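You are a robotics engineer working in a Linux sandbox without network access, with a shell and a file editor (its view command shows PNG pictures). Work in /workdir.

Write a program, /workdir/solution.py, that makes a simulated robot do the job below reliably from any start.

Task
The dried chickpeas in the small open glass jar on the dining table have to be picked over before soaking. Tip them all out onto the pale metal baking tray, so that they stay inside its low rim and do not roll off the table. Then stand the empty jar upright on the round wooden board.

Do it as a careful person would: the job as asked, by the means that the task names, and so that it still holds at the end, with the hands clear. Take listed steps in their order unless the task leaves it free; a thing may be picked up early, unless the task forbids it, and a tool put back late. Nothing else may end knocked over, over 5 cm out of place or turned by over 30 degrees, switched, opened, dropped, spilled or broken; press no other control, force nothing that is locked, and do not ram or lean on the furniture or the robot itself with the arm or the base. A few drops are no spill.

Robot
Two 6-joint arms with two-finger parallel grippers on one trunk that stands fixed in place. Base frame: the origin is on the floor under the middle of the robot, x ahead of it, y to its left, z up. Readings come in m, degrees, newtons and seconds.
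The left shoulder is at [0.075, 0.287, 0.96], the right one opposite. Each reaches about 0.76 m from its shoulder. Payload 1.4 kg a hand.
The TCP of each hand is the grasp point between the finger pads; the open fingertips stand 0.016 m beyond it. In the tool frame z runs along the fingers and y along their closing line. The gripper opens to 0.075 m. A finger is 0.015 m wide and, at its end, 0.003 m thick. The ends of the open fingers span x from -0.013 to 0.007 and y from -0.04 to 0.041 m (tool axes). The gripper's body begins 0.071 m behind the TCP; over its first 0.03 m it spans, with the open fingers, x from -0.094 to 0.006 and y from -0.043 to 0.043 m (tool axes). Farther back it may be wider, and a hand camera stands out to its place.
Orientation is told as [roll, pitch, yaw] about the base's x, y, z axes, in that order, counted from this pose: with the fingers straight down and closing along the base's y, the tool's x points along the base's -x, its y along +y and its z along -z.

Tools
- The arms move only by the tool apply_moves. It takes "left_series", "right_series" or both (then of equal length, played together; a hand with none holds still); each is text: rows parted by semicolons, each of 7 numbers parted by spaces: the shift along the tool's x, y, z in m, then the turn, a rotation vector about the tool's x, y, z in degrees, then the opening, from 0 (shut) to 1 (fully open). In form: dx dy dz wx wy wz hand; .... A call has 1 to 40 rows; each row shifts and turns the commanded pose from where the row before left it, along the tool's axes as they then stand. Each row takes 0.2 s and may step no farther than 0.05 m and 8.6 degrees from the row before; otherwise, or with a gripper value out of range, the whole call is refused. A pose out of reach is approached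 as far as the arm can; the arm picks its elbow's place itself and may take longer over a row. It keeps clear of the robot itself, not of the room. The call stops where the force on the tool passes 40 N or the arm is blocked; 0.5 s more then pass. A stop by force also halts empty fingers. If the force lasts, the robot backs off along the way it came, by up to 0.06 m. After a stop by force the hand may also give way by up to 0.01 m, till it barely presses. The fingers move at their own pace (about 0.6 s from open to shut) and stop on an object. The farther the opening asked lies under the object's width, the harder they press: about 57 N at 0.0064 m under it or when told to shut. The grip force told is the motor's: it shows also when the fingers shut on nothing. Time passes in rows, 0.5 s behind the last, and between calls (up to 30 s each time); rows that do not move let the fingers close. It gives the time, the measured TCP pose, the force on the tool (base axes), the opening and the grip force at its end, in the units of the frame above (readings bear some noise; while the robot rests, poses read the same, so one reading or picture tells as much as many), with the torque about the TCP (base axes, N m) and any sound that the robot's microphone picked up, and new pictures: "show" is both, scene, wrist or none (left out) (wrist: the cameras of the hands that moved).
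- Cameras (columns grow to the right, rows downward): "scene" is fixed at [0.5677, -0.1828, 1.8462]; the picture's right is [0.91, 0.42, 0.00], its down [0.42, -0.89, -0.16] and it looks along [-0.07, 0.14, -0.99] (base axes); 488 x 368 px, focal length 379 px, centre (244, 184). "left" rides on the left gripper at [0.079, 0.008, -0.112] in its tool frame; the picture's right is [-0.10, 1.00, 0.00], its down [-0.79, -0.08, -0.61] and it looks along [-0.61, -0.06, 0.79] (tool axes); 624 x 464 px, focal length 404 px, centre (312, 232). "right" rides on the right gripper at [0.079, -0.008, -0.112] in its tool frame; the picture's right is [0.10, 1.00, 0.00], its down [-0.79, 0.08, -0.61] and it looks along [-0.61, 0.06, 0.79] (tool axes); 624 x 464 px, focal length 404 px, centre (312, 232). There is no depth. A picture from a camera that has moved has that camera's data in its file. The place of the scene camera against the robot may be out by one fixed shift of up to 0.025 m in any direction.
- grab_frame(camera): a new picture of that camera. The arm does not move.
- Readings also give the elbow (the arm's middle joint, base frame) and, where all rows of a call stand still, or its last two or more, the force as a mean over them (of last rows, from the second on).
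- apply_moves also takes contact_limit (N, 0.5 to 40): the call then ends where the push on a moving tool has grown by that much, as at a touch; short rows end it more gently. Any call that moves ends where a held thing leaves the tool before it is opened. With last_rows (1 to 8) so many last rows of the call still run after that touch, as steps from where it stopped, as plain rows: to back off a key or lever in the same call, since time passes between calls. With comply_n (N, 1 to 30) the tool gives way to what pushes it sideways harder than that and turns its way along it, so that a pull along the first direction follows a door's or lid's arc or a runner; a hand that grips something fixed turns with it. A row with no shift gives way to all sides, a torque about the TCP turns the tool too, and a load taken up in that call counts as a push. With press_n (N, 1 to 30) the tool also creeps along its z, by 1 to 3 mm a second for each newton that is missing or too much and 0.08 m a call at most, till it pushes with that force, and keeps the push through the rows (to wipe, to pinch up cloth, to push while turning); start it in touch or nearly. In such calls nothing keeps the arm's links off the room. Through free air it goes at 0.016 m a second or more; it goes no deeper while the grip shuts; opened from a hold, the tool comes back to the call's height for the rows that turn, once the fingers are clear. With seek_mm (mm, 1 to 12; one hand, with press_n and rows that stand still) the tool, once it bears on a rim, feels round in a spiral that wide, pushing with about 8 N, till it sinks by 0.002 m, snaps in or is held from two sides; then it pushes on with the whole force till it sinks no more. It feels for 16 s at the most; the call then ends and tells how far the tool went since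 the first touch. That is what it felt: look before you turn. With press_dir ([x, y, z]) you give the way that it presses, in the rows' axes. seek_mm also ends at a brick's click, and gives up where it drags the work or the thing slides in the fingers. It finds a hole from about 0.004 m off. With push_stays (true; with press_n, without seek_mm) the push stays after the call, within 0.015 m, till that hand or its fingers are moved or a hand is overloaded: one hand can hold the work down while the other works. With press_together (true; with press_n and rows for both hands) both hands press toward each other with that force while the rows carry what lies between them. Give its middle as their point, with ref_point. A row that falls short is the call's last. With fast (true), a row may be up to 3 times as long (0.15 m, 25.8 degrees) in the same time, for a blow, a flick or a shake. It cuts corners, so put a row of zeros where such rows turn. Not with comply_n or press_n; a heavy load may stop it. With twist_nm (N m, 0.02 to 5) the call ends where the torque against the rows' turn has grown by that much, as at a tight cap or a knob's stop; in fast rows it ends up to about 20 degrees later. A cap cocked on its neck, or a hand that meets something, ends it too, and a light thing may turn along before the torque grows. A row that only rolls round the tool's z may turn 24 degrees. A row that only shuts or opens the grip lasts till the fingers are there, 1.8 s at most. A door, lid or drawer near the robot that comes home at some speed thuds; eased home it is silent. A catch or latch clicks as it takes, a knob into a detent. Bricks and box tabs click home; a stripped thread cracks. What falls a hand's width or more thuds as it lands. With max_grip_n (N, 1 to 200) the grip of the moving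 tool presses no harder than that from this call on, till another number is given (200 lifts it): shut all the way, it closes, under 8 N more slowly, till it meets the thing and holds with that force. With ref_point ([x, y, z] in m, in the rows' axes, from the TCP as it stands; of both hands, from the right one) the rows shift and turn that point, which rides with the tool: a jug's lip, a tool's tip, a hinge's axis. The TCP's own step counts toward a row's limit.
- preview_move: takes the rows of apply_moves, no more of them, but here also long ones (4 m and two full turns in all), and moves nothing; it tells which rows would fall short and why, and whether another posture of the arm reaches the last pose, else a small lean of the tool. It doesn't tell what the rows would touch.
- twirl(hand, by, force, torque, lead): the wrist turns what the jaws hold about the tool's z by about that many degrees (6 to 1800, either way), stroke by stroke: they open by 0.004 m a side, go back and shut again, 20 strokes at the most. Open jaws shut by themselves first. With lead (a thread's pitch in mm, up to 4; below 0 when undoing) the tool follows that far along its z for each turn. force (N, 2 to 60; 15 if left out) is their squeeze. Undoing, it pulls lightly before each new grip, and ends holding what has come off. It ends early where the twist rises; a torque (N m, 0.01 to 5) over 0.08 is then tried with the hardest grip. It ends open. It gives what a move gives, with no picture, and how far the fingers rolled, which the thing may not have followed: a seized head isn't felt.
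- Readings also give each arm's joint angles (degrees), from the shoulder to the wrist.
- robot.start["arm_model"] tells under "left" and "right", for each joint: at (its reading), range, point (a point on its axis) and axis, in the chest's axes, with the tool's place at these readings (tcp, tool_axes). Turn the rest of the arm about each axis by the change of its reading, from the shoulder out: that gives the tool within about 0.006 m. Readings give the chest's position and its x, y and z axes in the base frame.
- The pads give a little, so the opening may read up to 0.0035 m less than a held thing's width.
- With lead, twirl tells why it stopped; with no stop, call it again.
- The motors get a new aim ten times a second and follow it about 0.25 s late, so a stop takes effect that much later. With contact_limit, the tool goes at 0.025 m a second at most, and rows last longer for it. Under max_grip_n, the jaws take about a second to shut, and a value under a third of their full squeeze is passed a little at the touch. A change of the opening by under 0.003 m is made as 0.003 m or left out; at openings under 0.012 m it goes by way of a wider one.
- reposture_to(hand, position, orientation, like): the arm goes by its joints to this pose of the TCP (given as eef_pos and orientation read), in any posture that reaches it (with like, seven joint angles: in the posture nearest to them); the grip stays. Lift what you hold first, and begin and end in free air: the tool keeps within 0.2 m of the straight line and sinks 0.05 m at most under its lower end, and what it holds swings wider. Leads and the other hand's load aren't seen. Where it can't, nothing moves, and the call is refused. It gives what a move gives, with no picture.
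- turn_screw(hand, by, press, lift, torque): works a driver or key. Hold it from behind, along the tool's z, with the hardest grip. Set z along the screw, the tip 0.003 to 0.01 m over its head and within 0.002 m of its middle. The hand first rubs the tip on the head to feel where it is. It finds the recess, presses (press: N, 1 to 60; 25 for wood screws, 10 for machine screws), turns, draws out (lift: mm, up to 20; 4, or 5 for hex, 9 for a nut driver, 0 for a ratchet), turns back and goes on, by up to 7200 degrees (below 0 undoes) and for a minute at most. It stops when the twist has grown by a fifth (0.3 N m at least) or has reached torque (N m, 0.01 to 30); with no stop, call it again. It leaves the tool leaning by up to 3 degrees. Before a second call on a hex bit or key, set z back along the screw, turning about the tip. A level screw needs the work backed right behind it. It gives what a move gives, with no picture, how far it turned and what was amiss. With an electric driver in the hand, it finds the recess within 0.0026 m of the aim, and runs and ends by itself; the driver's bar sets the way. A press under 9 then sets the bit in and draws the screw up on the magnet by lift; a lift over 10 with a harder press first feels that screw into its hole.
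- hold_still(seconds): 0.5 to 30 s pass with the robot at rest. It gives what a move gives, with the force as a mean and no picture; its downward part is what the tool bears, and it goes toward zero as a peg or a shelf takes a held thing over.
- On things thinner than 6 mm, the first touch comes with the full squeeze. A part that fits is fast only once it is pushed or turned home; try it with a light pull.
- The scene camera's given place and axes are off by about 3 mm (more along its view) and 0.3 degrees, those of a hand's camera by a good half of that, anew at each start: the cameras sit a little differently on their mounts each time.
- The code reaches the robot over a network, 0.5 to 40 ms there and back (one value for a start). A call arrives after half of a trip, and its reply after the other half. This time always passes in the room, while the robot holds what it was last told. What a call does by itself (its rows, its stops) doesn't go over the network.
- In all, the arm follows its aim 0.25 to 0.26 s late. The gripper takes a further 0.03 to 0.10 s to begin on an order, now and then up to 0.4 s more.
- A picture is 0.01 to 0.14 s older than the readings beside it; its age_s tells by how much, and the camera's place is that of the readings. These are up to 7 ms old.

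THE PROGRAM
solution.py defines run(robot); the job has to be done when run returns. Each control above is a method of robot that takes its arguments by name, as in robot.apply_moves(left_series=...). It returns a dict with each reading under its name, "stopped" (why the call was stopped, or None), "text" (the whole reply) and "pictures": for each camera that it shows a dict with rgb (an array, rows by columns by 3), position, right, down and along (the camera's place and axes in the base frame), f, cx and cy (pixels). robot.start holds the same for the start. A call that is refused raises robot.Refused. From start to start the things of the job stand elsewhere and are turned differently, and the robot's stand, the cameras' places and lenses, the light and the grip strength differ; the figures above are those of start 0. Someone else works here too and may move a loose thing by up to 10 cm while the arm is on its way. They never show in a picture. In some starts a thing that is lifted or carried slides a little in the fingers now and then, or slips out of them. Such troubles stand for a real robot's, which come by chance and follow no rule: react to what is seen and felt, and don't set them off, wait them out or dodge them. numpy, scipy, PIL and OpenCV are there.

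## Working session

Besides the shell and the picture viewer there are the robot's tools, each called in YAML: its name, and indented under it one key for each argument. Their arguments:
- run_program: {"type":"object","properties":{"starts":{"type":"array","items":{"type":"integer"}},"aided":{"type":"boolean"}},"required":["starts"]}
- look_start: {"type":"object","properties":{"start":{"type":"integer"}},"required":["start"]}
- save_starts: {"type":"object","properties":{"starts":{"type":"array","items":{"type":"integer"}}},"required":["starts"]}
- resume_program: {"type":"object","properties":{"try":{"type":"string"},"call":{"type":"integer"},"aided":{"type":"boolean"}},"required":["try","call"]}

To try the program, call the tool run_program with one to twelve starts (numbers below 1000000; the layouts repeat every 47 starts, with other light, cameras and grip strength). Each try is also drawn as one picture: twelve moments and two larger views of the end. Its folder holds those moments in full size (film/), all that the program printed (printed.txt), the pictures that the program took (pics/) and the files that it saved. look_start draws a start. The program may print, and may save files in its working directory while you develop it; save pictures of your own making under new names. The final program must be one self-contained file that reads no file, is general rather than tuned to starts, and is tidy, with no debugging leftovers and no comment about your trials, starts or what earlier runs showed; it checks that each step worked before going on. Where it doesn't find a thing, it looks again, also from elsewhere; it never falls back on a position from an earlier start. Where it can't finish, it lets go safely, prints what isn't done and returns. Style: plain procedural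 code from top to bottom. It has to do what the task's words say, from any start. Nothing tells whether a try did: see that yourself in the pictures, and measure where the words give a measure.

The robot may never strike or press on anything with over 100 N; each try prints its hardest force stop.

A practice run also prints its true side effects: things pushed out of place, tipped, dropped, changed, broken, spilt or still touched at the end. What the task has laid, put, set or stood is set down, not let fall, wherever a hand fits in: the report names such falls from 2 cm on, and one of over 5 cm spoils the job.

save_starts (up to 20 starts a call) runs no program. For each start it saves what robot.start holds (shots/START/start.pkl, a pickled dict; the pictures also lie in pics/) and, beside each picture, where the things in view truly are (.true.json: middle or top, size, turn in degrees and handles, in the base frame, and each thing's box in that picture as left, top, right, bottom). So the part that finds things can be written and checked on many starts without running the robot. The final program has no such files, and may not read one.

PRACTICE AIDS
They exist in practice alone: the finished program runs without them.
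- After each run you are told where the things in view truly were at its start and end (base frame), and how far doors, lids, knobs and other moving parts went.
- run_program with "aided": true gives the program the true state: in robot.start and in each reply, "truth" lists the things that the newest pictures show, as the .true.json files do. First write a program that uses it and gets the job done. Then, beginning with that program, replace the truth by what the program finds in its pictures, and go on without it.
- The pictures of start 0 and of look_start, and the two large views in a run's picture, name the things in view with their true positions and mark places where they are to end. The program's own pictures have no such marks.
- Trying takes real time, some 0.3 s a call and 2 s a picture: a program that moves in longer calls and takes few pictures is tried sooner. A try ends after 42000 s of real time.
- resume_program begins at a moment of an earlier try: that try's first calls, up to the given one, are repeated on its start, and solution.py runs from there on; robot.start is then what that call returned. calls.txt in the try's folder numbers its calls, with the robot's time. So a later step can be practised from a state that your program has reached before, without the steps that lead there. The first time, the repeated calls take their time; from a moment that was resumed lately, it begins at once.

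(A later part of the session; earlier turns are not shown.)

```bash
cd /workdir; ls; cat dev/build.sh; wc -l src/*; cat src/a_head.py src/b_kin.py
```

```text
dev
pics
runs
shots
solution.py
src
start0
#!/bin/bash
# build.sh [dev] -> solution.py
cd /workdir
python3 - "$@" <<'PY'
import glob,sys
parts=[open(f).read().strip('\n') for f in sorted(glob.glob('src/*.py'))]
if len(sys.argv)>1: parts+=[open('dev/%s.py'%a).read().strip('\n') for a in sys.argv[1:]]
open('solution.py','w').write('\n\n\n'.join(parts)+'\n')
PY
   48 src/a_head.py
   84 src/b_kin.py
  220 src/c_see.py
  136 src/d_move.py
  114 src/e_plan.py
  204 src/f_job.py
  806 total
"""Tip the chickpeas from the jar onto the baking tray, then stand the jar on the round board.

The scene camera finds tray, board and jar; the hand cameras measure the dark ring of the jar's
mouth. The jar is always held by its neck. A grip is told by the tool's yaw and by its pitch below
the horizon: 90 degrees is straight down, and beyond that the hand camera comes to lie on top.
"""
import cv2
import numpy as np
from scipy.ndimage import map_coordinates
from scipy.optimize import least_squares
from scipy.spatial import ConvexHull
from scipy.spatial.distance import cdist
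from scipy.spatial.transform import Rotation

HANDS = ("right", "left")
UP = np.array([0.0, 0.0, 1.0])

# The things of the job, in m.
TABLE = 0.755
TRAY_HALF = np.array([0.195, 0.135])
TRAY_RIM, TRAY_FLOOR = 0.018, 0.003
BOARD_RADIUS, BOARD_HEIGHT = 0.149, 0.016
JAR_HEIGHT, JAR_RADIUS, NECK_RADIUS, RING_RADIUS = 0.09, 0.036, 0.028, 0.0267

# The plate that carries the arms: its front edge and its top.
PLATE_FRONT, PLATE_TOP = 0.165, 0.89

# Points that enclose the fingers, the gripper's body, the camera and the wrist, in tool axes.
HAND_POINTS = np.array(
    [(x, y, 0.016) for x in (-0.010, 0.007) for y in (-0.036, 0.036)]
    + [(x, y, -0.058) for x in (-0.05, 0.006) for y in (-0.065, 0.065)]
    + [(-0.094, y, z) for y in (-0.05, 0.05) for z in (-0.06, -0.10)]
    + [(x, y, z) for x in (0.067, 0.094) for y in (-0.018, 0.018) for z in (-0.127, -0.10)]
    + [(-0.044 + 0.038 * np.cos(a), 0.038 * np.sin(a), z)
       for a in np.arange(8) * np.pi / 4 for z in (-0.13, -0.2)])

POUR_PITCH = 152.0
CARRY_PITCHES = (80.0, 70.0, 60.0, 50.0, 90.0, 105.0)
HOVER = 0.09
CARRY_HEIGHT = 0.038
TILTS = np.arange(40, 155, 7.5)
HAND_CLEARANCE, JAR_CLEARANCE = 0.022, 0.02


class Trouble(Exception):
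    """A step did not work out; the job is taken up again from what can be seen."""


# ---------------------------------------------------------------- the arms' geometry

def turn(vector):
    return Rotation.from_rotvec(vector).as_matrix()


def unit(v):
    return v / np.linalg.norm(v, axis=-1, keepdims=True)


def heading(degrees):
    a = np.radians(degrees)
    return np.stack([np.cos(a), np.sin(a), 0 * a], -1)


def aim(yaw, pitch):
    """Tool axes that point along yaw and by pitch below the horizon, the jaws closing level."""
    yaw, pitch = np.broadcast_arrays(yaw, pitch)
    return Rotation.from_euler("ZY", np.stack([yaw, pitch + 90], -1), degrees=True).as_matrix()


def arm_geometry(start, hand):
    """Link lengths and joint signs, read off the arm model with the forearm set level."""
    model, real = start["arm_model"][hand], [0, 1, 3, 4, 5, 6]
    points = np.vstack([np.array(model["point"])[real], model["tcp"]]) + start["chest position"]
    axes, tool = np.array(model["axis"])[real], np.array(model["tool_axes"]).T
    for i, angle in enumerate(np.radians([0, 0, 90, 0, 90, 0] - np.array(model["at"])[real])):
        r = turn(unit(axes[i]) * angle)
        points[i + 1:] = (points[i + 1:] - points[i]) @ r.T + points[i]
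        axes[i + 1:] = axes[i + 1:] @ r.T
        tool = r @ tool
    wrist = np.array([points[4, 0], points[5, 1], points[5, 2]])
    fore = points[3] - points[2]
    return {"base": points[0, :2], "shoulder": (points[1, 0] - points[0, 0], points[1, 2]),
            "upper": points[2, 2] - points[1, 2], "fore": np.hypot(fore[0], fore[2]),
            "bend": np.arctan2(fore[2], fore[0]), "link": wrist[0] - points[3, 0],
            "wrist": tool.T @ (wrist - points[6]), "range": np.array(model["range"])[real],
            "sign": np.sign([axes[0, 2], axes[4, 2], axes[5, 0]])}


def tool_pose(arm, joints):
    """TCP and tool axes at these joint angles."""
    q, sign = np.radians(joints), arm["sign"]
    yaw, pitch, fore = sign[0] * q[0], q[1] + q[2] + q[3] - np.pi / 2, q[1] + q[2] - arm["bend"]
    out = arm["upper"] * np.sin(q[1]) + arm["fore"] * np.sin(fore) + arm["link"] * np.cos(pitch)
    rise = arm["upper"] * np.cos(q[1]) + arm["fore"] * np.cos(fore) - arm["link"] * np.sin(pitch)
    axes = (turn([0, 0, yaw]) @ turn([0, pitch, 0]) @ turn([0, 0, sign[1] * (q[4] - np.pi / 2)])
            @ turn([sign[2] * q[5], 0, 0]) @ aim(0, 0))
    wrist = np.append(arm["base"] + (arm["shoulder"][0] + out) * np.array([np.cos(yaw), np.sin(yaw)]),
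                      arm["shoulder"][1] + rise)
    return wrist - axes @ arm["wrist"], axes


def solve_joints(arm, tcp, axes):
    """Joint angles for one pose or many, and the degrees that each pose has to spare."""
    wrist = tcp + axes @ arm["wrist"]
    flat = wrist[..., :2] - arm["base"]
    yaw = np.arctan2(flat[..., 1], flat[..., 0])
    out, side = heading(np.degrees(yaw)), heading(np.degrees(yaw) + 90)
    fingers = axes[..., 2]
    swing = np.arcsin(np.clip((fingers * side).sum(-1), -1, 1))
    pitch = np.arctan2(-fingers[..., 2], (fingers * out).sum(-1))
    top = out * np.sin(pitch)[..., None] + UP * np.cos(pitch)[..., None]
    roll = np.arctan2((axes[..., 1] * top).sum(-1), -(axes[..., 0] * top).sum(-1))
    a = np.linalg.norm(flat, axis=-1) - arm["link"] * np.cos(pitch) - arm["shoulder"][0]
    b = wrist[..., 2] + arm["link"] * np.sin(pitch) - arm["shoulder"][1]
    stretch = (a * a + b * b - arm["upper"] ** 2 - arm["fore"] ** 2) / (2 * arm["upper"] * arm["fore"])
    fold = np.arccos(np.clip(stretch, -1, 1))
    q2 = np.arctan2(a, b) - np.arctan2(arm["fore"] * np.sin(fold), arm["upper"] + arm["fore"] * np.cos(fold))
    q3, sign = fold + arm["bend"], arm["sign"]
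    joints = np.degrees(np.stack([sign[0] * yaw, q2, q3, pitch - q2 - q3 + np.pi / 2,
                                  np.pi / 2 + sign[1] * swing, sign[2] * roll], -1))
    spare = np.minimum(joints - arm["range"][:, 0], arm["range"][:, 1] - joints).min(-1)
    return joints, np.minimum(spare, np.degrees(fold) - 15 - 100 * np.maximum(stretch - 1, 0))


def hand_points(tcp, axes):
    return tcp[..., None, :] + HAND_POINTS @ np.swapaxes(axes, -1, -2)


def plate_gap(points):
    return np.maximum(points[..., 0] - PLATE_FRONT, points[..., 2] - PLATE_TOP).min(-1)
```

```bash
cd /workdir; cat src/c_see.py src/d_move.py
```

```text
# ---------------------------------------------------------------- seeing the table from above

CELL = 0.004
PLAN = np.stack(np.meshgrid(np.arange(0, 1.15, CELL), np.arange(-0.95, 0.75, CELL), indexing="ij"), -1)


def at_height(xy, z):
    xy = np.asarray(xy, float)
    return np.concatenate([xy, np.full(xy.shape[:-1] + (1,), z)], -1)


def project(picture, points):
    d = points - picture["position"]
    scale = picture["f"] / np.maximum(d @ picture["along"], 1e-3)
    return np.stack([picture["cx"] - 0.5 + scale * (d @ picture["right"]),
                     picture["cy"] - 0.5 + scale * (d @ picture["down"])], -1)


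def in_view(picture, pixels):
    return ((pixels > 1) & (pixels < np.array(picture["rgb"].shape[1::-1]) - 2)).all(-1)


def resample(image, pixels):
    pixels = pixels.astype(np.float32)
    return cv2.remap(image, pixels[..., 0], pixels[..., 1], cv2.INTER_LINEAR,
                     borderMode=cv2.BORDER_REPLICATE)


def tints(rgb):
    """Logarithms of green against red, of blue against green, and of the brightness."""
    v = np.log(rgb.astype(np.float32) + 8)
    return v[..., 1] - v[..., 0], v[..., 2] - v[..., 1], v.mean(-1)


def plan_view(picture, height, blur):
    """The tints over the plan's cells at this height; green and blue count from the table's wood."""
    pixels = project(picture, at_height(PLAN, height))
    green, blue, light = tints(cv2.GaussianBlur(resample(picture["rgb"], pixels), (0, 0), blur))
    seen = in_view(picture, pixels)
    lit = seen & (light > np.log(50))
    wood = lit & (green <= np.percentile(green[lit], 50))
    return green, blue, light, seen, np.median(green[wood]), np.median(blue[wood])


def ramp(value, low, high):
    return np.clip((value - low) / (high - low), 0, 1)


def ring_mean(image, inner, outer, cell):
    n = int(outer / cell) + 1
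    radius = np.hypot(*np.mgrid[-n:n + 1, -n:n + 1]) * cell
    kernel = ((radius >= inner) & (radius <= outer)).astype(np.float32)
    return cv2.filter2D(image.astype(np.float32), -1, kernel / kernel.sum())


def flat_turn(angle):
    return np.array([[np.cos(angle), -np.sin(angle)], [np.sin(angle), np.cos(angle)]])


def outline(kind):
    """Points along the edge of the tray or the board, and the outward direction at each."""
    if kind == "board":
        outward = heading(np.arange(0, 360, 6.0))[:, :2]
        return outward * BOARD_RADIUS, outward
    sides = [(np.array(n, float), t) for n in ((0, 1), (0, -1), (1, 0), (-1, 0))
             for t in np.linspace(-0.82, 0.82, 26 if n[1] else 18)]
    return (np.array([(n + n[::-1] * t) * TRAY_HALF for n, t in sides]), np.array([n for n, _ in sides]))


def find_flat_thing(picture, kind):
    """The tray or the board: an outline of its size that is pale inside and has table outside."""
    is_tray = kind == "tray"
    edge, outward = outline(kind)
    green, blue, light, seen, wood, wood_blue = plan_view(picture, TABLE + TRAY_RIM, 1.0)
    pale = ramp(green - wood, 0.10, 0.22) * (light > np.log(60)) * seen
    if is_tray:
        pale *= ramp(blue - wood_blue, 0.08, 0.25)
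    pad = 70
    pale, table = np.pad(pale, pad), np.pad(ramp(green - wood, 0.24, 0.14) * seen, pad)

    def shifted(image, offset):
        i, j = np.rint(offset / CELL).astype(int) + pad
        return image[i:i + PLAN.shape[0]:2, j:j + PLAN.shape[1]:2]

    best = 0.3
    pose = None
    for yaw in np.radians(np.arange(0, 180 if is_tray else 1, 4)):
        r = flat_turn(yaw)
        score = sum(shifted(pale, r @ (p - n * (0.026 if is_tray else 0.014)))
                    * shifted(table, r @ (p + n * 0.012)) for p, n in zip(edge, outward)) / len(edge)
        cell = np.unravel_index(score.argmax(), score.shape)
        if score[cell] > best:
            best, pose = score[cell], np.append(PLAN[::2, ::2][cell], yaw)
    if pose is None:
        return None

    steps = np.arange(-0.018, 0.0185, 0.001)
    for _ in range(3):
        points, normals = edge @ flat_turn(pose[2]).T + pose[:2], outward @ flat_turn(pose[2]).T
        cells = np.moveaxis((points[:, None] + normals[:, None] * steps[:, None] - PLAN[0, 0]) / CELL, -1, 0)
        profile = map_coordinates(np.maximum(green - wood, 0), cells, order=1)
        fall = profile[:, :-8] - profile[:, 8:]
        good = (fall.max(1) > 0.06) & (profile[:, -1] < 0.25) & map_coordinates(seen, cells, order=0).all(1)
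        if good.sum() < 12:
            return None
        found = points + normals * steps[4:-4][fall.argmax(1), None]
        pose = least_squares(
            lambda v: np.append((((found - v[:2]) @ flat_turn(v[2] * is_tray) - edge) * outward).sum(1)[good],
                                0.01 * (v - pose)),
            pose, loss="soft_l1", f_scale=0.002).x
    return {"at": pose[:2], "yaw": pose[2], "score": best}


def tray_gap(world, xy):
    """Distance from the tray's edge; below zero inside it."""
    d = np.abs((xy - world["tray"]["at"]) @ flat_turn(world["tray"]["yaw"])) - TRAY_HALF
    return np.linalg.norm(np.maximum(d, 0), axis=-1) + np.minimum(d.max(-1), 0)


def board_gap(world, xy):
    return np.linalg.norm(xy - world["board"]["at"], axis=-1) - BOARD_RADIUS


def floor_height(world, xy):
    if board_gap(world, xy) < 0:
        return TABLE + BOARD_HEIGHT
    return TABLE + (TRAY_FLOOR if tray_gap(world, xy) < 0 else 0)


def jar_guesses(picture, world):
    """Small, grainy, pea-coloured discs that stand by themselves, the likeliest first."""
    green, blue, light, seen, wood, _ = plan_view(picture, TABLE + 0.02, 0.7)
    grain = np.abs(light - cv2.GaussianBlur(light, (0, 0), 1.5))
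    peas = ramp(green - wood, 0.08, 0.18) * ramp(green - blue, 0.12, 0.24) * (light > np.log(35)) * seen
    gap = np.minimum(tray_gap(world, PLAN), board_gap(world, PLAN))
    clutter = ring_mean(peas * ramp(grain, 0, 0.04) * (gap > 0.012), 0.05, 0.12, CELL)
    table = ring_mean(ramp(green - wood, 0.2, 0.1) * seen, 0.045, 0.065, CELL)
    score = (ring_mean(peas, 0, 0.028, CELL) * ramp(ring_mean(grain, 0, 0.026, CELL), 0, 0.06)
             * ramp(clutter, 0.11, 0.01) * ramp(table, -0.2, 0.5) * ramp(tray_gap(world, PLAN), 0.55, 0.4))
    score[gap < 0] *= 0.4
    score[(np.abs(gap) < 0.02) | (PLAN[..., 0] < PLATE_FRONT)] = 0
    guesses = []
    while score.max() > 0.1 and len(guesses) < 3:
        guesses.append(PLAN[np.unravel_index(score.argmax(), score.shape)])
        score[np.linalg.norm(PLAN - guesses[-1], axis=-1) < 0.08] = 0
    return guesses


# ---------------------------------------------------------------- seeing the jar from the hand

def across(axis):
    a = unit(np.cross(axis, [1, 0, 0] if abs(axis[0]) < 0.8 else [0, 1, 0]))
    return np.array([a, np.cross(axis, a)])


def circle(centre, axis, radius):
    return centre + radius * heading(np.arange(0, 360, 5.0))[:, :2] @ across(axis)


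def dark_lines(picture, distance):
    """How much darker than its surroundings each line of the mouth ring's width is."""
    light = np.log(cv2.GaussianBlur(picture["rgb"].astype(np.float32).mean(-1), (0, 0), 0.8) + 10)
    size = 2 * round(picture["f"] * 0.0022 / distance) + 3
    return cv2.morphologyEx(light, cv2.MORPH_BLACKHAT, cv2.getStructuringElement(cv2.MORPH_ELLIPSE, (size, size)))


def fit_ring(picture, dark, centre, axis, leeway):
    """Draw the mouth's circle onto the dark line next to it; its axis may lean by about leeway degrees."""
    lean = across(axis)
    flat = heading(np.arange(0, 360, 5.0))[:, :2] @ lean

    def pixels(v):
        normal = unit(axis + v[3:] @ lean)
        return project(picture, v[:3] + RING_RADIUS * unit(flat - np.outer(flat @ normal, normal)))

    v = np.append(centre, [0, 0])
    scale = picture["f"] / np.linalg.norm(centre - picture["position"])
    for span in (0.004, 0.003, 0.0015, 0.0015):
        points = pixels(v)
        normals = unit(np.roll(points, -1, 0) - np.roll(points, 1, 0))[:, ::-1] * [1, -1]
        steps = np.linspace(-1, 1, 21) * max(span * scale, 2.5)
        profile = resample(dark, points[:, None] + normals[:, None] * steps[:, None])
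        weight = np.maximum(profile - 0.7 * profile.max(1, keepdims=True), 0) + 1e-9
        weight *= np.abs(steps - steps[profile.argmax(1), None]) < 0.0018 * scale
        found = points + normals * (weight @ steps / weight.sum(1))[:, None]
        good = (profile.max(1) > 0.2) & in_view(picture, points)
        if good.sum() < 20:
            return None
        fit = least_squares(
            lambda w: np.append(((pixels(w) - found) * normals).sum(1)[good], w[3:] / np.radians(leeway)),
            v, loss="soft_l1", f_scale=0.7, x_scale=[0.001, 0.001, 0.001, 0.03, 0.03])
        v = fit.x
    support = (np.abs(fit.fun[:-2]) < max(1.0, 0.0005 * scale)).sum() / len(points)
    return {"centre": v[:3], "axis": unit(axis + v[3:] @ lean), "support": support}


def find_ring(picture, guess, reach, axis=UP, depth=0.025, leeway=4):
    """The jar's mouth within reach across the axis and depth along it from the guess, or None."""
    dark = dark_lines(picture, np.linalg.norm(guess - picture["position"]))
    steps = np.arange(-reach - 0.04, reach + 0.04, 0.001)
    grid = np.stack(np.meshgrid(steps, steps), -1)
    seeds = []
    for rise in np.linspace(-depth, depth, 2 * int(depth / 0.005) + 1):
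        points = guess + grid @ across(axis) + rise * axis
        pixels = project(picture, points)
        top = np.clip(resample(dark, pixels), 0, 0.45) * in_view(picture, pixels)
        score = (ring_mean(top, RING_RADIUS - 0.0013, RING_RADIUS + 0.0013, 0.001)
                 - 0.5 * ring_mean(top, RING_RADIUS - 0.007, RING_RADIUS - 0.003, 0.001)
                 - 0.5 * ring_mean(top, RING_RADIUS + 0.003, RING_RADIUS + 0.006, 0.001))
        score[np.linalg.norm(grid, axis=-1) > reach] = -1
        for _ in range(2):
            cell = np.unravel_index(score.argmax(), score.shape)
            seeds.append((score[cell], points[cell]))
            score[np.linalg.norm(grid - grid[cell], axis=-1) < 0.008] = -1
    seeds.sort(key=lambda seed: -seed[0])
    rings = [fit_ring(picture, dark, centre, axis, leeway) for _, centre in seeds[:5]]
    rings = [r for r in rings if r and r["support"] > 0.55 and abs((r["centre"] - guess) @ axis) < depth + 0.005]
    return max(rings, key=lambda r: r["support"], default=None)


# ---------------------------------------------------------------- moving an arm

def measured_pose(arm):
    reading, hand = arm["shared"]["reading"], arm["hand"]
    axes = Rotation.from_euler("xyz", reading[hand + "_orientation"], degrees=True).as_matrix() @ aim(0, 90)
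    return np.array(reading[hand + "_eef_pos"]), axes


def measured_joints(arm):
    return solve_joints(arm, *measured_pose(arm))[0]


def grip_width(arm):
    return arm["shared"]["reading"][arm["hand"] + "_gripper_width"]


def holds_jar(arm):
    return arm["opening"] == 0 and 0.045 < grip_width(arm) < 0.074


def make_arms(robot):
    shared = {"robot": robot, "reading": robot.start}
    arms = {}
    for hand in HANDS:
        arm = dict(arm_geometry(robot.start, hand), hand=hand, shared=shared, opening=1, lead=np.zeros(6))
        arm["command"] = measured_pose(arm)
        arms[hand] = arm
    return arms


def take_picture(arm, camera):
    return arm["shared"]["robot"].grab_frame(camera=camera)["pictures"][camera]


def play(arm, poses, pause=0):
    """Command the tool through these poses, in at least one row each, then rest for some rows."""
    rows, ends = [], []
    tcp, axes = arm["command"]
    for next_tcp, next_axes in poses:
        shift, spin = next_tcp - tcp, Rotation.from_matrix(axes.T @ next_axes).as_rotvec()
        n = int(max(np.linalg.norm(shift) / 0.04, np.degrees(np.linalg.norm(spin)) / 8)) + 1
        for _ in range(n):
            rows.append([*axes.T @ shift / n, *np.degrees(spin) / n, arm["opening"]])
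            tcp, axes = tcp + shift / n, axes @ turn(spin / n)
            ends.append((tcp, axes))
    rows += [[0] * 6 + [arm["opening"]]] * pause
    ends += [(tcp, axes)] * pause
    for i in range(0, len(rows), 40):
        series = "; ".join(" ".join("%.6f" % v for v in row) for row in rows[i:i + 40])
        reading = arm["shared"]["robot"].apply_moves(**{arm["hand"] + "_series": series}, show="none")
        arm["shared"]["reading"] = reading
        if reading["stopped"]:
            arm["command"], arm["lead"] = measured_pose(arm), np.zeros(6)
            raise Trouble("the %s arm was stopped: %s" % (arm["hand"], reading["stopped"]))
        arm["command"] = ends[i:i + 40][-1]


def drive(arm, path, lead=None, pause=0):
    """Run through these joint angles. The soft joints trail, so the command runs ahead by a lead."""
    lead = arm["lead"] if lead is None else np.clip(lead, -4, 4)
    low, high = arm["range"].T + [[0.5], [-0.5]]
    low[2] = np.degrees(arm["bend"]) + 10
    leads = np.linspace(arm["lead"], lead, len(path) + 1)[1:]
    arm["lead"] = lead
    play(arm, [tool_pose(arm, np.clip(q + d, low, high)) for q, d in zip(path, leads)], pause)


def intended_joints(arm):
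    return solve_joints(arm, *arm["command"])[0] - arm["lead"]


def lag(arm):
    """The lead that would make up for how far the arm now trails."""
    return solve_joints(arm, *arm["command"])[0] - measured_joints(arm)


def slide(arm, tcp, axes, step=0.012, lead=None, pause=0):
    """A short, straight move."""
    start, start_axes = tool_pose(arm, intended_joints(arm))
    spin = Rotation.from_matrix(start_axes.T @ axes).as_rotvec()
    n = int(max(np.linalg.norm(tcp - start) / step, np.degrees(np.linalg.norm(spin)) / 4)) + 1
    share = np.arange(1, n + 1)[:, None] / n
    path, spare = solve_joints(arm, start + (tcp - start) * share, start_axes @ turn(spin * share))
    if spare[-1] < -4:
        raise Trouble("a pose is out of the %s arm's reach" % arm["hand"])
    drive(arm, path, lead, pause)


def lowest_point(arm, tcp, axes):
    """Height of the lowest part of the hand, and of the jar if it holds it."""
    low = hand_points(tcp, axes)[..., 2].min(-1)
    if arm["opening"] == 0:
        mouth, axis = tcp + axes @ arm["mouth"], axes @ arm["jar_axis"]
        sideways = np.sqrt(np.maximum(1 - axis[..., 2] ** 2, 0))
        for down, radius in ((0, NECK_RADIUS), (0.03, JAR_RADIUS), (JAR_HEIGHT, JAR_RADIUS)):
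            low = np.minimum(low, mouth[..., 2] - down * axis[..., 2] - radius * sideways)
    return low


def travel(arm, tcp, axes, step=6.0, lead=None):
    """A long move by the joints, kept from dipping under its ends or onto the robot's plate."""
    start, goal = intended_joints(arm), solve_joints(arm, tcp, axes)[0]
    first, last = lowest_point(arm, *tool_pose(arm, start)), lowest_point(arm, tcp, axes)
    n = int(np.abs((goal - start) * [1.5, 1.5, 1, 1, 1, 1]).max() / step) + 1
    path = []
    for share in np.arange(1, n + 1) / n:
        joints = start + (goal - start) * share
        p, r = tool_pose(arm, joints)
        points = hand_points(p, r)
        rise = first + (last - first) * share - lowest_point(arm, p, r)
        over_plate = points[points[:, 0] < PLATE_FRONT + 0.02, 2]
        if share < 1 and len(over_plate):
            rise = max(rise, PLATE_TOP + 0.02 - over_plate.min())
        level, spare = solve_joints(arm, p + rise * UP, r)
        path.append(level if spare > -3 else joints)
    drive(arm, path, lead)


def rise_to(arm, height):
    """Go straight up till the lowest part is at this height, or as far as the arm gets."""
    tcp, axes = tool_pose(arm, intended_joints(arm))
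    for rise in np.arange(height - lowest_point(arm, tcp, axes), 0.003, -0.01):
        if solve_joints(arm, tcp + rise * UP, axes)[1] > -3:
            slide(arm, tcp + rise * UP, axes, step=0.02)
            return


def park(arm):
    """Draw the empty hand back over its own shoulder, clear of the table and the other arm."""
    yaw = 10 * np.sign(arm["base"][1])
    tcp = at_height(arm["base"], PLATE_TOP + 0.22) + 0.2 * heading(yaw)
    if np.linalg.norm(measured_pose(arm)[0] - tcp) > 0.03:
        rise_to(arm, TABLE + JAR_HEIGHT + 0.05)
        travel(arm, tcp, aim(yaw, 55), step=7.5, lead=np.zeros(6))
```

```bash
cd /workdir; cat src/e_plan.py src/f_job.py
```

```text
# ---------------------------------------------------------------- choosing grips, places and the pour

def seat(pitch):
    """Where the mouth of the held jar is to lie, in tool axes."""
    level = np.cos(np.radians(pitch))
    return aim(0, pitch).T @ [-0.004 * level, 0, 0.0075 * abs(level) - 0.002]


def way_back(axes, pitch):
    """The direction from which the open hand comes, so that the jar stays in its camera's view."""
    return UP if pitch > 90 else -axes[..., 2]


def best_grip(arm, foot, pitch, side=0):
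    """The best yaw to hold a jar that stands at foot (one or many), and its merit: usable above zero."""
    if pitch > 120:
        offsets = np.concatenate([s * np.arange(70, 141, 5) for s in ([side] if side else [1, -1])])
        dislike = 1.5 * (offsets < 0)
    else:
        offsets = np.arange(-90, 91, 15)
        dislike = np.abs(offsets) / 15 + (100 - pitch if pitch < 80 else pitch - 80) / 8
    out = foot[..., :2] - arm["base"]
    yaws = np.degrees(np.arctan2(out[..., 1], out[..., 0]))[..., None] + offsets
    axes = aim(yaws.ravel(), pitch).reshape(yaws.shape + (3, 3))
    tcp = foot[..., None, :] + JAR_HEIGHT * UP - axes @ seat(pitch)
    spare = np.min([solve_joints(arm, tcp + lift, axes)[1] - need for lift, need in
                    ((0, 6), (CARRY_HEIGHT * UP, 4), (HOVER * way_back(axes, pitch), 0))], 0)
    spare = np.minimum(spare, 500 * (plate_gap(hand_points(tcp, axes)) - 0.02))
    merit = np.where(spare > 0, np.minimum(spare, 15) / (1 + dislike / 8), spare)
    return np.take_along_axis(yaws, merit.argmax(-1)[..., None], -1)[..., 0], merit.max(-1)


def best_carry(arms, start, goal):
    """Merit, hand and pitch of the best way to carry the jar; one of start and goal may be many places."""
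    ways = [(hand, pitch) for hand in HANDS for pitch in CARRY_PITCHES]
    merits = np.array([np.minimum(best_grip(arms[hand], start, pitch)[1], best_grip(arms[hand], goal, pitch)[1])
                       for hand, pitch in ways])
    return (merits.max(0), *ways[merits.reshape(len(ways), -1).max(1).argmax()])


def foot_at(world, xy):
    return at_height(xy, floor_height(world, xy))


def free_places(world):
    """Bare places on the table, between things that have stood on it, and the room around each."""
    grid = PLAN[::4, ::4].reshape(-1, 2)
    hull = ConvexHull(np.vstack(world["table"])).equations
    inside = -(grid @ hull[:, :2].T + hull[:, 2]).max(1)
    room = np.min([inside + 0.012, tray_gap(world, grid), board_gap(world, grid)], 0) - JAR_RADIUS
    return at_height(grid[room > 0.015], TABLE), room[room > 0.015]


def best_place(places, room, merit):
    if not len(places) or merit.max() <= 0:
        raise Trouble("there is no free place on the table that the hands can use")
    return places[np.argmax(np.clip(merit, 0, 8) * np.minimum(room, 0.05) + 1e-3 * merit * (merit > 0))]


def landing_spots(arm, world):
    """Spots for the peas, well inside the tray and at several distances from the arm, the best first."""
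    grid = PLAN[::2, ::2].reshape(-1, 2)
    margin, reach = -tray_gap(world, grid), np.linalg.norm(grid - arm["base"], axis=1)
    score = (np.minimum(margin, 0.115) - 0.05 * np.linalg.norm(grid - world["tray"]["at"], axis=1)
             - 0.5 * np.maximum(reach - 0.62, 0) - 0.3 * np.maximum(0.54 - reach, 0))
    best = [np.argmax(np.where(np.abs(reach - r) < 0.01, score, -1)) for r in np.arange(0.42, 0.75, 0.02)]
    return [grid[i] for i in sorted(best, key=lambda i: -score[i]) if margin[i] > 0.04]


def pour_poses(arm, world, spot, tilt):
    """All poses in reach that tilt the jar so far, with its lip as low over the spot as is safe."""
    flow, lean = (a.ravel() for a in np.meshgrid(np.arange(-180, 180, 5.0), np.arange(-180, 180, 5.0)))
    jar = Rotation.from_euler("ZYZ", np.stack([flow, tilt + 0 * flow, -lean], 1), degrees=True).as_matrix()
    held = np.vstack([across(arm["jar_axis"]), arm["jar_axis"]])
    lip = at_height(spot - 0.045 * heading(flow)[:, :2], 0)
    lip[:, :2] -= unit(spot - arm["base"]) * 0.001 * max(90 - tilt, 0)
    axes = jar @ held
    tcp = lip - np.einsum("nij,nj->ni", jar, NECK_RADIUS * heading(lean) + held @ arm["mouth"])
    points = hand_points(tcp, axes)
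    floor = TABLE + np.where(tray_gap(world, points[..., :2]) < -0.04, TRAY_FLOOR, TRAY_RIM)
    height = np.maximum((floor + HAND_CLEARANCE - points[..., 2]).max(1),
                        TABLE + JAR_CLEARANCE + 0.0008 * max(100 - tilt, 0) - lowest_point(arm, tcp, axes))
    joints, spare = solve_joints(arm, tcp + height[:, None] * UP, axes)
    usable = (spare > 4) & (plate_gap(points + height[:, None, None] * UP) > 0.02)
    return joints[usable], height[usable] - TABLE


def chain_poses(arm, world, spot, tilts):
    """Joint angles for each tilt: the smoothest chain of poses that keeps the peas' fall short, or None."""
    layers, links, cost = [intended_joints(arm)[None]], [], np.zeros(1)
    for tilt in tilts:
        joints, fall = pour_poses(arm, world, spot, tilt)
        if not len(joints):
            return None
        steps = cdist(joints, layers[-1], "sqeuclidean") / (1e3 if links else 1e4) + cost
        links.append(steps.argmin(1))
        layers.append(joints)
        cost = steps.min(1) + fall * (100 if 85 < tilt < 150 else 20)
    i, path = cost.argmin(), []
    for joints, link in zip(layers[::-1], links[::-1]):
        path.insert(0, joints[i])
        i = link[i]
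    return np.array(path) if np.abs(np.diff(path, axis=0)).max() < 28 else None


def plan_pour(arm, world):
    for tilts in (TILTS, TILTS[:-1]):
        for spot in landing_spots(arm, world):
            path = chain_poses(arm, world, spot, tilts)
            if path is not None:
                return path
    raise Trouble("the tray is out of the arm's reach")


# ---------------------------------------------------------------- the steps of the job

def note_table(world, centre, edge):
    """Whatever has stood somewhere shows that there is table under it."""
    world["table"].append(centre + edge)


def look_at(arm, world, kinds):
    """Find the tray or the board anew in the scene camera; gives the picture and how far they have moved."""
    picture, moved = take_picture(arm, "scene"), 0
    for kind in kinds:
        found = find_flat_thing(picture, kind)
        if found:
            edge = outline(kind)[0] @ flat_turn(found["yaw"]).T
            if kind in world:
                swing = abs(np.sin(found["yaw"] - world[kind]["yaw"])) * TRAY_HALF[0]
                moved = max(moved, np.linalg.norm(found["at"] - world[kind]["at"]) + swing)
            world[kind] = found
            note_table(world, found["at"], edge)
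    return picture, moved


def survey(arms, world):
    """With the arms out of the way, find the tray, the board and, if its place is not known, the jar."""
    for arm in arms.values():
        park(arm)
    picture, _ = look_at(arms["right"], world, ("tray", "board"))
    if "tray" not in world or "board" not in world:
        raise Trouble("the tray or the board is not to be seen")
    if world["jar"] is None:
        guesses = jar_guesses(picture, world)
        if not guesses:
            raise Trouble("the jar is not to be seen")
        world["jar"] = guesses[0]
        note_table(world, world["jar"], JAR_RADIUS * heading(np.arange(0, 360, 30))[:, :2])


def check_hold(arm):
    """Make sure that the jar is still in the fingers, and measure how it sits in them."""
    if not holds_jar(arm):
        raise Trouble("the jar is not in the fingers")
    picture = take_picture(arm, arm["hand"])
    tcp, axes = measured_pose(arm)
    ring = find_ring(picture, tcp + axes @ arm["mouth"], 0.012, axes @ arm["jar_axis"], 0.015)
    if ring:
        arm["mouth"] = axes.T @ (ring["centre"] - tcp)
        arm["jar_axis"] = unit(axes.T @ ring["axis"] * [1, 0, 1])
    return picture, ring


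def pick_up(arm, world, pitch):
    """Close in on the jar's neck, guided by the hand camera, and lift the jar a little."""
    foot = foot_at(world, world["jar"])
    level = axes = aim(best_grip(arm, foot, pitch)[0], pitch)
    back, mouth, upright = way_back(axes, pitch), foot + JAR_HEIGHT * UP, 0.3 * UP
    travel(arm, mouth - axes @ seat(pitch) + HOVER * back, axes)
    for distance in (HOVER, 0.035, 0, 0, 0, 0):
        ring = find_ring(take_picture(arm, arm["hand"]), mouth, 0.12 if distance else 0.025, unit(upright))
        if ring is None and distance == HOVER:
            world["jar"] = None
            raise Trouble("the jar is not where it was expected")
        if ring:
            mouth = ring["centre"]
        if np.linalg.norm(mouth[:2] - world["jar"]) > 0.04:
            world["jar"] = mouth[:2]
            raise Trouble("the jar has been moved")
        if ring and distance:
            # The hand leans against its readings; the standing jar shows it by how much.
            upright = upright + ring["axis"]
            axes = turn(np.cross(UP, unit(upright))) @ level
        tcp, now = measured_pose(arm)
        if not distance and np.linalg.norm((mouth - now @ seat(pitch) - tcp) * [1, 1, 1.6]) < 0.004:
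            break
        slide(arm, mouth - axes @ seat(pitch) + (0.035 if distance == HOVER else 0) * back, axes,
              lead=lag(arm) if distance else (arm["lead"] + lag(arm)) / 2)
    world["jar"] = mouth[:2]
    note_table(world, world["jar"], JAR_RADIUS * heading(np.arange(0, 360, 30))[:, :2])

    arm.update(opening=0, pitch=pitch, mouth=seat(pitch), jar_axis=level.T @ UP, skew=level.T @ axes)
    play(arm, [], pause=3)
    if not 0.05 < grip_width(arm) < 0.06:
        let_go(arm)
        raise Trouble("the fingers missed the jar's neck")
    lifted = mouth - axes @ seat(pitch) + CARRY_HEIGHT * UP
    slide(arm, lifted, axes)
    slide(arm, lifted, axes, lead=lag(arm))
    check_hold(arm)


def let_go(arm):
    arm["opening"] = 1
    play(arm, [], pause=3)
    tcp, axes = tool_pose(arm, intended_joints(arm))
    slide(arm, tcp + HOVER * way_back(axes, arm["pitch"]), axes, step=0.015)


def wrist_side(arm):
    return -np.sign(intended_joints(arm)[5] * arm["sign"][2])


def carry_over(arm, foot):
    """Bring the jar, upright and low, over this place; gives the pose in which it would stand there."""
    pitch = np.degrees(np.arctan2(-arm["jar_axis"][2], -arm["jar_axis"][0])) % 360
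    pitch = np.clip(pitch, arm["pitch"] - 25, arm["pitch"] + 25)
    pitch = arm["pitch"] + np.sign(pitch - arm["pitch"]) * max(abs(pitch - arm["pitch"]) - 4, 0)
    axes = aim(best_grip(arm, foot, pitch, wrist_side(arm))[0], pitch) @ arm["skew"]
    tcp = foot + JAR_HEIGHT * UP - axes @ arm["mouth"]
    travel(arm, tcp + CARRY_HEIGHT * UP, axes, step=4)
    return tcp, axes


def set_down(arm, world, tcp, axes):
    """Lower the jar till the arm stops following, let go, and see that the jar stands."""
    slide(arm, tcp + 0.018 * UP, axes, step=0.008, lead=lag(arm))
    trail = measured_pose(arm)[0][2] - tcp[2] - 0.018
    for height in np.arange(0.013, -0.04, -0.005):
        slide(arm, tcp + height * UP, axes, step=0.004)
        held_up = measured_pose(arm)[0][2] - tcp[2] - height - trail
        if held_up > 0.009:
            break
    slide(arm, tcp + (height + 0.5 * held_up) * UP, axes)
    tcp, axes = measured_pose(arm)
    mouth = tcp + axes @ arm["mouth"]
    world["jar"] = mouth[:2]
    let_go(arm)
    ring = find_ring(take_picture(arm, arm["hand"]), mouth, 0.04)
    if ring:
        world["jar"] = ring["centre"][:2]


def carry(arms, world, goal, on_board):
    _, hand, pitch = best_carry(arms, foot_at(world, world["jar"]), goal)
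    arm = arms[hand]
    pick_up(arm, world, pitch)
    pose = carry_over(arm, goal)
    if on_board and look_at(arm, world, ("board",))[1] > 0.02:
        pose = carry_over(arm, foot_at(world, world["board"]["at"]))
    check_hold(arm)
    set_down(arm, world, *pose)


def follow_tilts(arm, path, rows):
    for joints in path:
        start = intended_joints(arm)
        drive(arm, np.linspace(start, joints, rows + 1)[1:], lead=(arm["lead"] + lag(arm)) / 2)
        if not holds_jar(arm):
            raise Trouble("the jar is not in the fingers")


def pour(arm, world):
    """Tip the held jar slowly over the tray till it is empty, and turn it upright again."""
    for _ in range(3):
        path = plan_pour(arm, world)
        travel(arm, *tool_pose(arm, path[0]), step=4)
        if look_at(arm, world, ("tray",))[1] < 0.015:
            break
    check_hold(arm)
    follow_tilts(arm, path[2:9:2], 4)
    check_hold(arm)
    follow_tilts(arm, path[9:], 5)
    play(arm, [], pause=4)
    check_hold(arm)
    world["emptied"] = True
    drive(arm, [solve_joints(arm, tcp + 0.015 * UP, axes)[0] for tcp, axes in
                (tool_pose(arm, q) for q in path[::-1])])


def empty_jar(arms, world):
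    arm, foot = arms["right"], foot_at(world, world["jar"])
    if best_grip(arm, foot, POUR_PITCH)[1] < 3:
        places, room = free_places(world)
        merit = np.minimum(best_carry(arms, foot, places)[0], best_grip(arm, places, POUR_PITCH)[1] - 3)
        carry(arms, world, best_place(places, room, merit), False)
        return
    pick_up(arm, world, POUR_PITCH)
    pour(arm, world)
    places, room = free_places(world)
    places, room = np.vstack([places, foot]), np.append(room, 0.05)
    merit = np.minimum(best_grip(arm, places, POUR_PITCH, wrist_side(arm))[1],
                       best_carry(arms, places, foot_at(world, world["board"]["at"]))[0])
    pose = carry_over(arm, best_place(places, room, merit))
    check_hold(arm)
    set_down(arm, world, *pose)


def run(robot):
    arms = make_arms(robot)
    world = {"jar": None, "emptied": False, "table": []}
    for _ in range(8):
        try:
            survey(arms, world)
            if not world["emptied"]:
                empty_jar(arms, world)
            elif board_gap(world, world["jar"]) > -0.09:
                carry(arms, world, foot_at(world, world["board"]["at"]), True)
            else:
                print("Done: the chickpeas lie on the tray and the empty jar stands on the board.")
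                return
        except (Trouble, robot.Refused) as trouble:
            print("Trouble:", trouble)
            if any(arm["opening"] == 0 for arm in arms.values()):
                return
```

```bash
cd /workdir; cat dev/log.py; cat dev/t_scene_ring.py; cat dev/t_peas.py; cat dev/src.py; cat dev/t_plan.py; cat dev/ends.py; ls dev runs 2>/dev/null
```

```text
# ---- development only
import pickle, time, traceback
np.set_printoptions(precision=4, suppress=True, linewidth=200)
_run = run
LOG = []


class Proxy:
    def __init__(self, robot):
        self.r, self.start, self.Refused, self.n = robot, robot.start, robot.Refused, 0

    def __getattr__(self, name):
        def call(**kw):
            r = getattr(self.r, name)(**kw)
            self.n += 1
            small = {k: v for k, v in r.items() if k != "pictures"}
            small["pictures"] = {c: {k: v for k, v in p.items() if k != "rgb"} for c, p in (r.get("pictures") or {}).items()}
            LOG.append((name, kw, small))
            msg = "[%d] %s" % (self.n, name if name != "apply_moves" else "")
            for h in HANDS:
                if h + "_series" in kw:
                    rows = kw[h + "_series"].count(";") + 1
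                    msg += " t %.1f %s x%d at %s w %.4f gf %.0f F %s" % (r["clock"], h, rows, np.array(r[h + "_eef_pos"]), r[h + "_gripper_width"], r[h + "_gripper_force"], r[h + "_ft_force"])
            if name == "grab_frame":
                msg += " " + kw["camera"]
                t = r.get("truth")
                if isinstance(t, dict):
                    t = t.get("things", t)
                for x in t or []:
                    if "jar" in x["name"]:
                        msg += " TRUE jar %s" % x["centre"]
            if r.get("stopped"):
                msg += " STOPPED " + str(r["stopped"])
            for k in r:
                if "sound" in k and r[k]:
                    msg += " SOUND " + str(r[k])
            print(msg)
            return r
        return call


def _wrap(name, after):
    inner = globals()[name]

    def outer(*a, **k):
        r = inner(*a, **k)
        after(r, *a, **k)
        return r
    globals()[name] = outer


def _true_jar():
    t = LOG[-1][2].get("truth")
    t = t.get("things", t) if isinstance(t, dict) else t
    return next((np.array(x["centre"]) for x in t or [] if "jar" in x["name"]), None)


def _held(r, arm):
    tcp, axes = measured_pose(arm)
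    c, t = tcp + axes @ (arm["mouth"] - 0.045 * arm["jar_axis"]), _true_jar()
    print("   HELD mouth %s pitch %.0f tilt %.0f true-read %s" % (np.round(1000 * arm["mouth"], 1), np.degrees(np.arctan2(-arm["jar_axis"][2], -arm["jar_axis"][0])) % 360,
          np.degrees(np.arccos((axes @ arm["jar_axis"])[2])), None if t is None else np.round(1000 * (t - c))))


_wrap("find_ring", lambda r, *a, **k: print("   ring", r and "%s axis %s sup %.2f" % (r["centre"], np.round(r["axis"], 2), r["support"])))
_wrap("check_hold", _held)
_wrap("chain_poses", lambda r, arm, world, spot, tilts: print("   spot", spot, "margin %.3f" % -tray_gap(world, spot), tilts[-1], r is not None))
_wrap("find_flat_thing", lambda r, p, kind: print("   ", kind, r and "%s yaw %.0f score %.2f" % (r["at"], np.degrees(r["yaw"]), r["score"])))
_wrap("jar_guesses", lambda r, *a: print("    guesses", r))
_wrap("best_carry", lambda r, *a: print("    carry", "%.1f" % np.max(r[0]), r[1:]))


def run(robot):
    t = time.process_time()
    try:
        _run(Proxy(robot))
    except Exception:
        traceback.print_exc()
        print("CRASH")
    print("cpu %.1f" % (time.process_time() - t))
    pickle.dump(LOG, open("log.pkl", "wb"))
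from scenes import *
import time
def ring_guesses(picture, world, near, reach=0.2):
    dark = np.clip(dark_lines(picture, 1.0), 0, 0.2)
    steps = np.arange(-reach - 0.04, reach + 0.04, 0.002)
    grid = near + np.stack(np.meshgrid(steps, steps), -1)
    top = resample(dark, project(picture, at_height(grid, TABLE + JAR_HEIGHT)))
    n=17; y,x=np.mgrid[-n:n+1,-n:n+1]*.002; rad=np.hypot(x,y); ang=np.arctan2(y,x)
    sect=[]
    for a in np.arange(8)*np.pi/4:
        w=(np.cos(ang-a)>np.cos(np.pi/8))
        on=w*(np.abs(rad-RING_RADIUS)<.0016); off=w*((np.abs(rad-RING_RADIUS+.007)<.002)|(np.abs(rad-RING_RADIUS-.006)<.0015))
        sect.append(cv2.filter2D(top,-1,(on/on.sum()-.7*off/off.sum()).astype(np.float32)))
    score=np.sort(sect,0)[:6].mean(0)
    score[np.linalg.norm(grid-near,axis=-1)>reach]=-1
    out=[]
    for _ in range(3):
        c=np.unravel_index(score.argmax(),score.shape); out.append((score[c],grid[c])); score[np.linalg.norm(grid-grid[c],axis=-1)<.06]=-1
    return out
for f,p,T in scene_cases(sorted(glob.glob('../runs/00[67]_*'))):
    world={k:find_flat_thing(p,k) for k in('tray','board')}
    c=np.array(T['jelly jar']['centre']); bias=world['tray']['at']-T['baking tray']['centre'][:2]
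    G=ring_guesses(p,world,c[:2]+[.05,-.03])
    print(f[8:],c[2],' '.join('%.3f(%.0f)'%(s,1000*np.linalg.norm(g-bias-c[:2])) for s,g in G))
from mouths import *
def peas_left(picture, ring):
    green, blue, light = tints(cv2.GaussianBlur(picture["rgb"], (0, 0), 1.5))
    inside = np.zeros(light.shape, np.uint8)
    cv2.fillConvexPoly(inside, np.rint(project(picture, circle(ring["centre"], ring["axis"], RING_RADIUS))).astype(np.int32), 1)
    pale = (inside > 0) & (light > np.median(light[inside > 0]))
    bg=np.percentile(blue[inside>0],75), np.percentile(green[inside>0],75)
    out=[]
    for thr in (.25,.35,.45):
        pea = (inside > 0) & (blue < bg[0]-thr) & (green > blue) & (light > np.log(20))
        out.append(int(cv2.erode(pea.astype(np.uint8), cv2.getStructuringElement(cv2.MORPH_ELLIPSE, (11, 11))).sum()))
    return out,np.round(bg[0],2)
for r in sorted(glob.glob('../runs/007_*')):
    print(r[-8:],' | '.join('T%d %s %.2f'%(T,*peas_left(p,ring)) for f,p,ring,T in held_cases(r) if T>126))
import glob
for f in sorted(glob.glob('/workdir/src/*.py')): exec(compile(open(f).read(),f,'exec'))
from common import starts,load
np.set_printoptions(precision=3,suppress=True,linewidth=190)
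class FakeRobot:
    def __init__(s,d): s.start=d
from src import *
import time,sys
for s in map(int,sys.argv[1:]) if len(sys.argv)>1 else range(47):
    d,T=load(s); arms=make_arms(FakeRobot(d)); pic=d['pictures']['scene']
    world={k:find_flat_thing(pic,k) for k in('tray','board')}
    jar=np.array(T['jelly jar']['centre'][:2])
    world['table']=[outline(k)[0]@flat_turn(world[k]['yaw']).T+world[k]['at'] for k in('tray','board')]+[jar+JAR_RADIUS*heading(np.arange(0,360,30))[:,:2]]
    R=arms['right']; foot=foot_at(world,jar); t=time.time()
    yaw,m=best_grip(R,foot,POUR_PITCH); msg='%2d jar %s pour %.0f m %.1f'%(s,jar,yaw,m)
    goal=foot_at(world,world['board']['at'])
    if m<=3:
        P,room=free_places(world)
        mer=np.minimum(best_carry(arms,foot,P)[0],best_grip(R,P,POUR_PITCH)[1])
        try:
            st=best_place(P,room,mer); i=np.argmin(np.abs(P-st).sum(1)); msg+=' ST %s room %.3f m %.1f by %s'%(st[:2],room[i],mer[i],best_carry(arms,foot,st)[1:]); foot=st; yaw,m=best_grip(R,foot,POUR_PITCH)
        except Trouble as e: msg+=' NOSTATION'
    c=best_carry(arms,foot,goal); msg+=' carry %.1f %s %s'%c
    axes=aim(yaw,POUR_PITCH); R['opening']=0;R['mouth']=seat(POUR_PITCH);R['jar_axis']=axes.T@UP;R['command']=(foot+.13*UP,axes)
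    try:
        path=plan_pour(R,world); P=[tool_pose(R,q) for q in path]; mouth=np.array([p+r@R['mouth'] for p,r in P])
        msg+=' n %d'%len(path)+' | margin %.3f reach %.2f fall %s step %.0f first %.0f'%(-tray_gap(world,mouth[11,:2]),np.linalg.norm(mouth[11,:2]-R['base']),((mouth[[9,11,13,14,-1],2]-TABLE)*1000).round(),np.abs(np.diff(path,axis=0)).max(),np.abs(path[0]-intended_joints(R)).max())
    except Trouble as e: msg+=' NOPOUR'
    print(msg,'%.1fs'%(time.time()-t),flush=True)
# plan views of the tray and board from the last scene picture of each run
from src import *
import sys,glob,json,re,os
from PIL import Image,ImageDraw
def pic(f):
    p=json.load(open(f[:-4]+'.json')); p={k:np.array(v) if isinstance(v,list) else v for k,v in p.items()}; p['rgb']=np.array(Image.open(f).convert('RGB')); return p
if __name__=='__main__':
    runs=sys.argv[2:]; cols=4; W=Image.new('RGB',(cols*390,-(-len(runs)//cols)*300))
    for i,r in enumerate(runs):
        p=pic(sorted(glob.glob(r+'/pics/*_scene.png'))[-1]); t=find_flat_thing(p,'tray')
        g=np.stack(np.meshgrid(np.arange(-195,195),np.arange(-150,150)),-1)*.0014*[1,-1]
        im=Image.fromarray(cv2.remap(p['rgb'],*np.moveaxis(project(p,at_height(g@flat_turn(t['yaw']).T+t['at'],TABLE+.006)).astype(np.float32),-1,0),cv2.INTER_CUBIC)); d=ImageDraw.Draw(im)
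        f=r+'/trace.txt' if os.path.exists(r+'/trace.txt') else r+'/printed.txt'
        for m in re.findall(r'spot \[(.*?)\].*True',open(f).read()):
            x,y=(np.array(m.split(),float)-t['at'])@flat_turn(t['yaw'])/.0014*[1,-1]+[195,150]; d.line((x-8,y,x+8,y),fill='blue'); d.line((x,y-8,x,y+8),fill='blue')
        d.text((3,3),r.split('/')[-1],fill=(0,0,255)); W.paste(im,(i%cols*390,i//cols*300))
    W.save(sys.argv[1])
dev:
build.sh
common.py
data.py
e1.py
e2.py
ends.py
kin.py
lib.py
log.py
mk.sh
mont.py
mouths.py
plan.py
scenes.py
see.py
src.py
t_peas.py
t_plan.py
t_plan2.py
t_scene_ring.py

runs:
004_start7
005_start7
006_start0
006_start2
007_start0
007_start1
007_start10
007_start13
007_start18
007_start20
007_start28
007_start3
007_start4
007_start41
007_start44
007_start5
```

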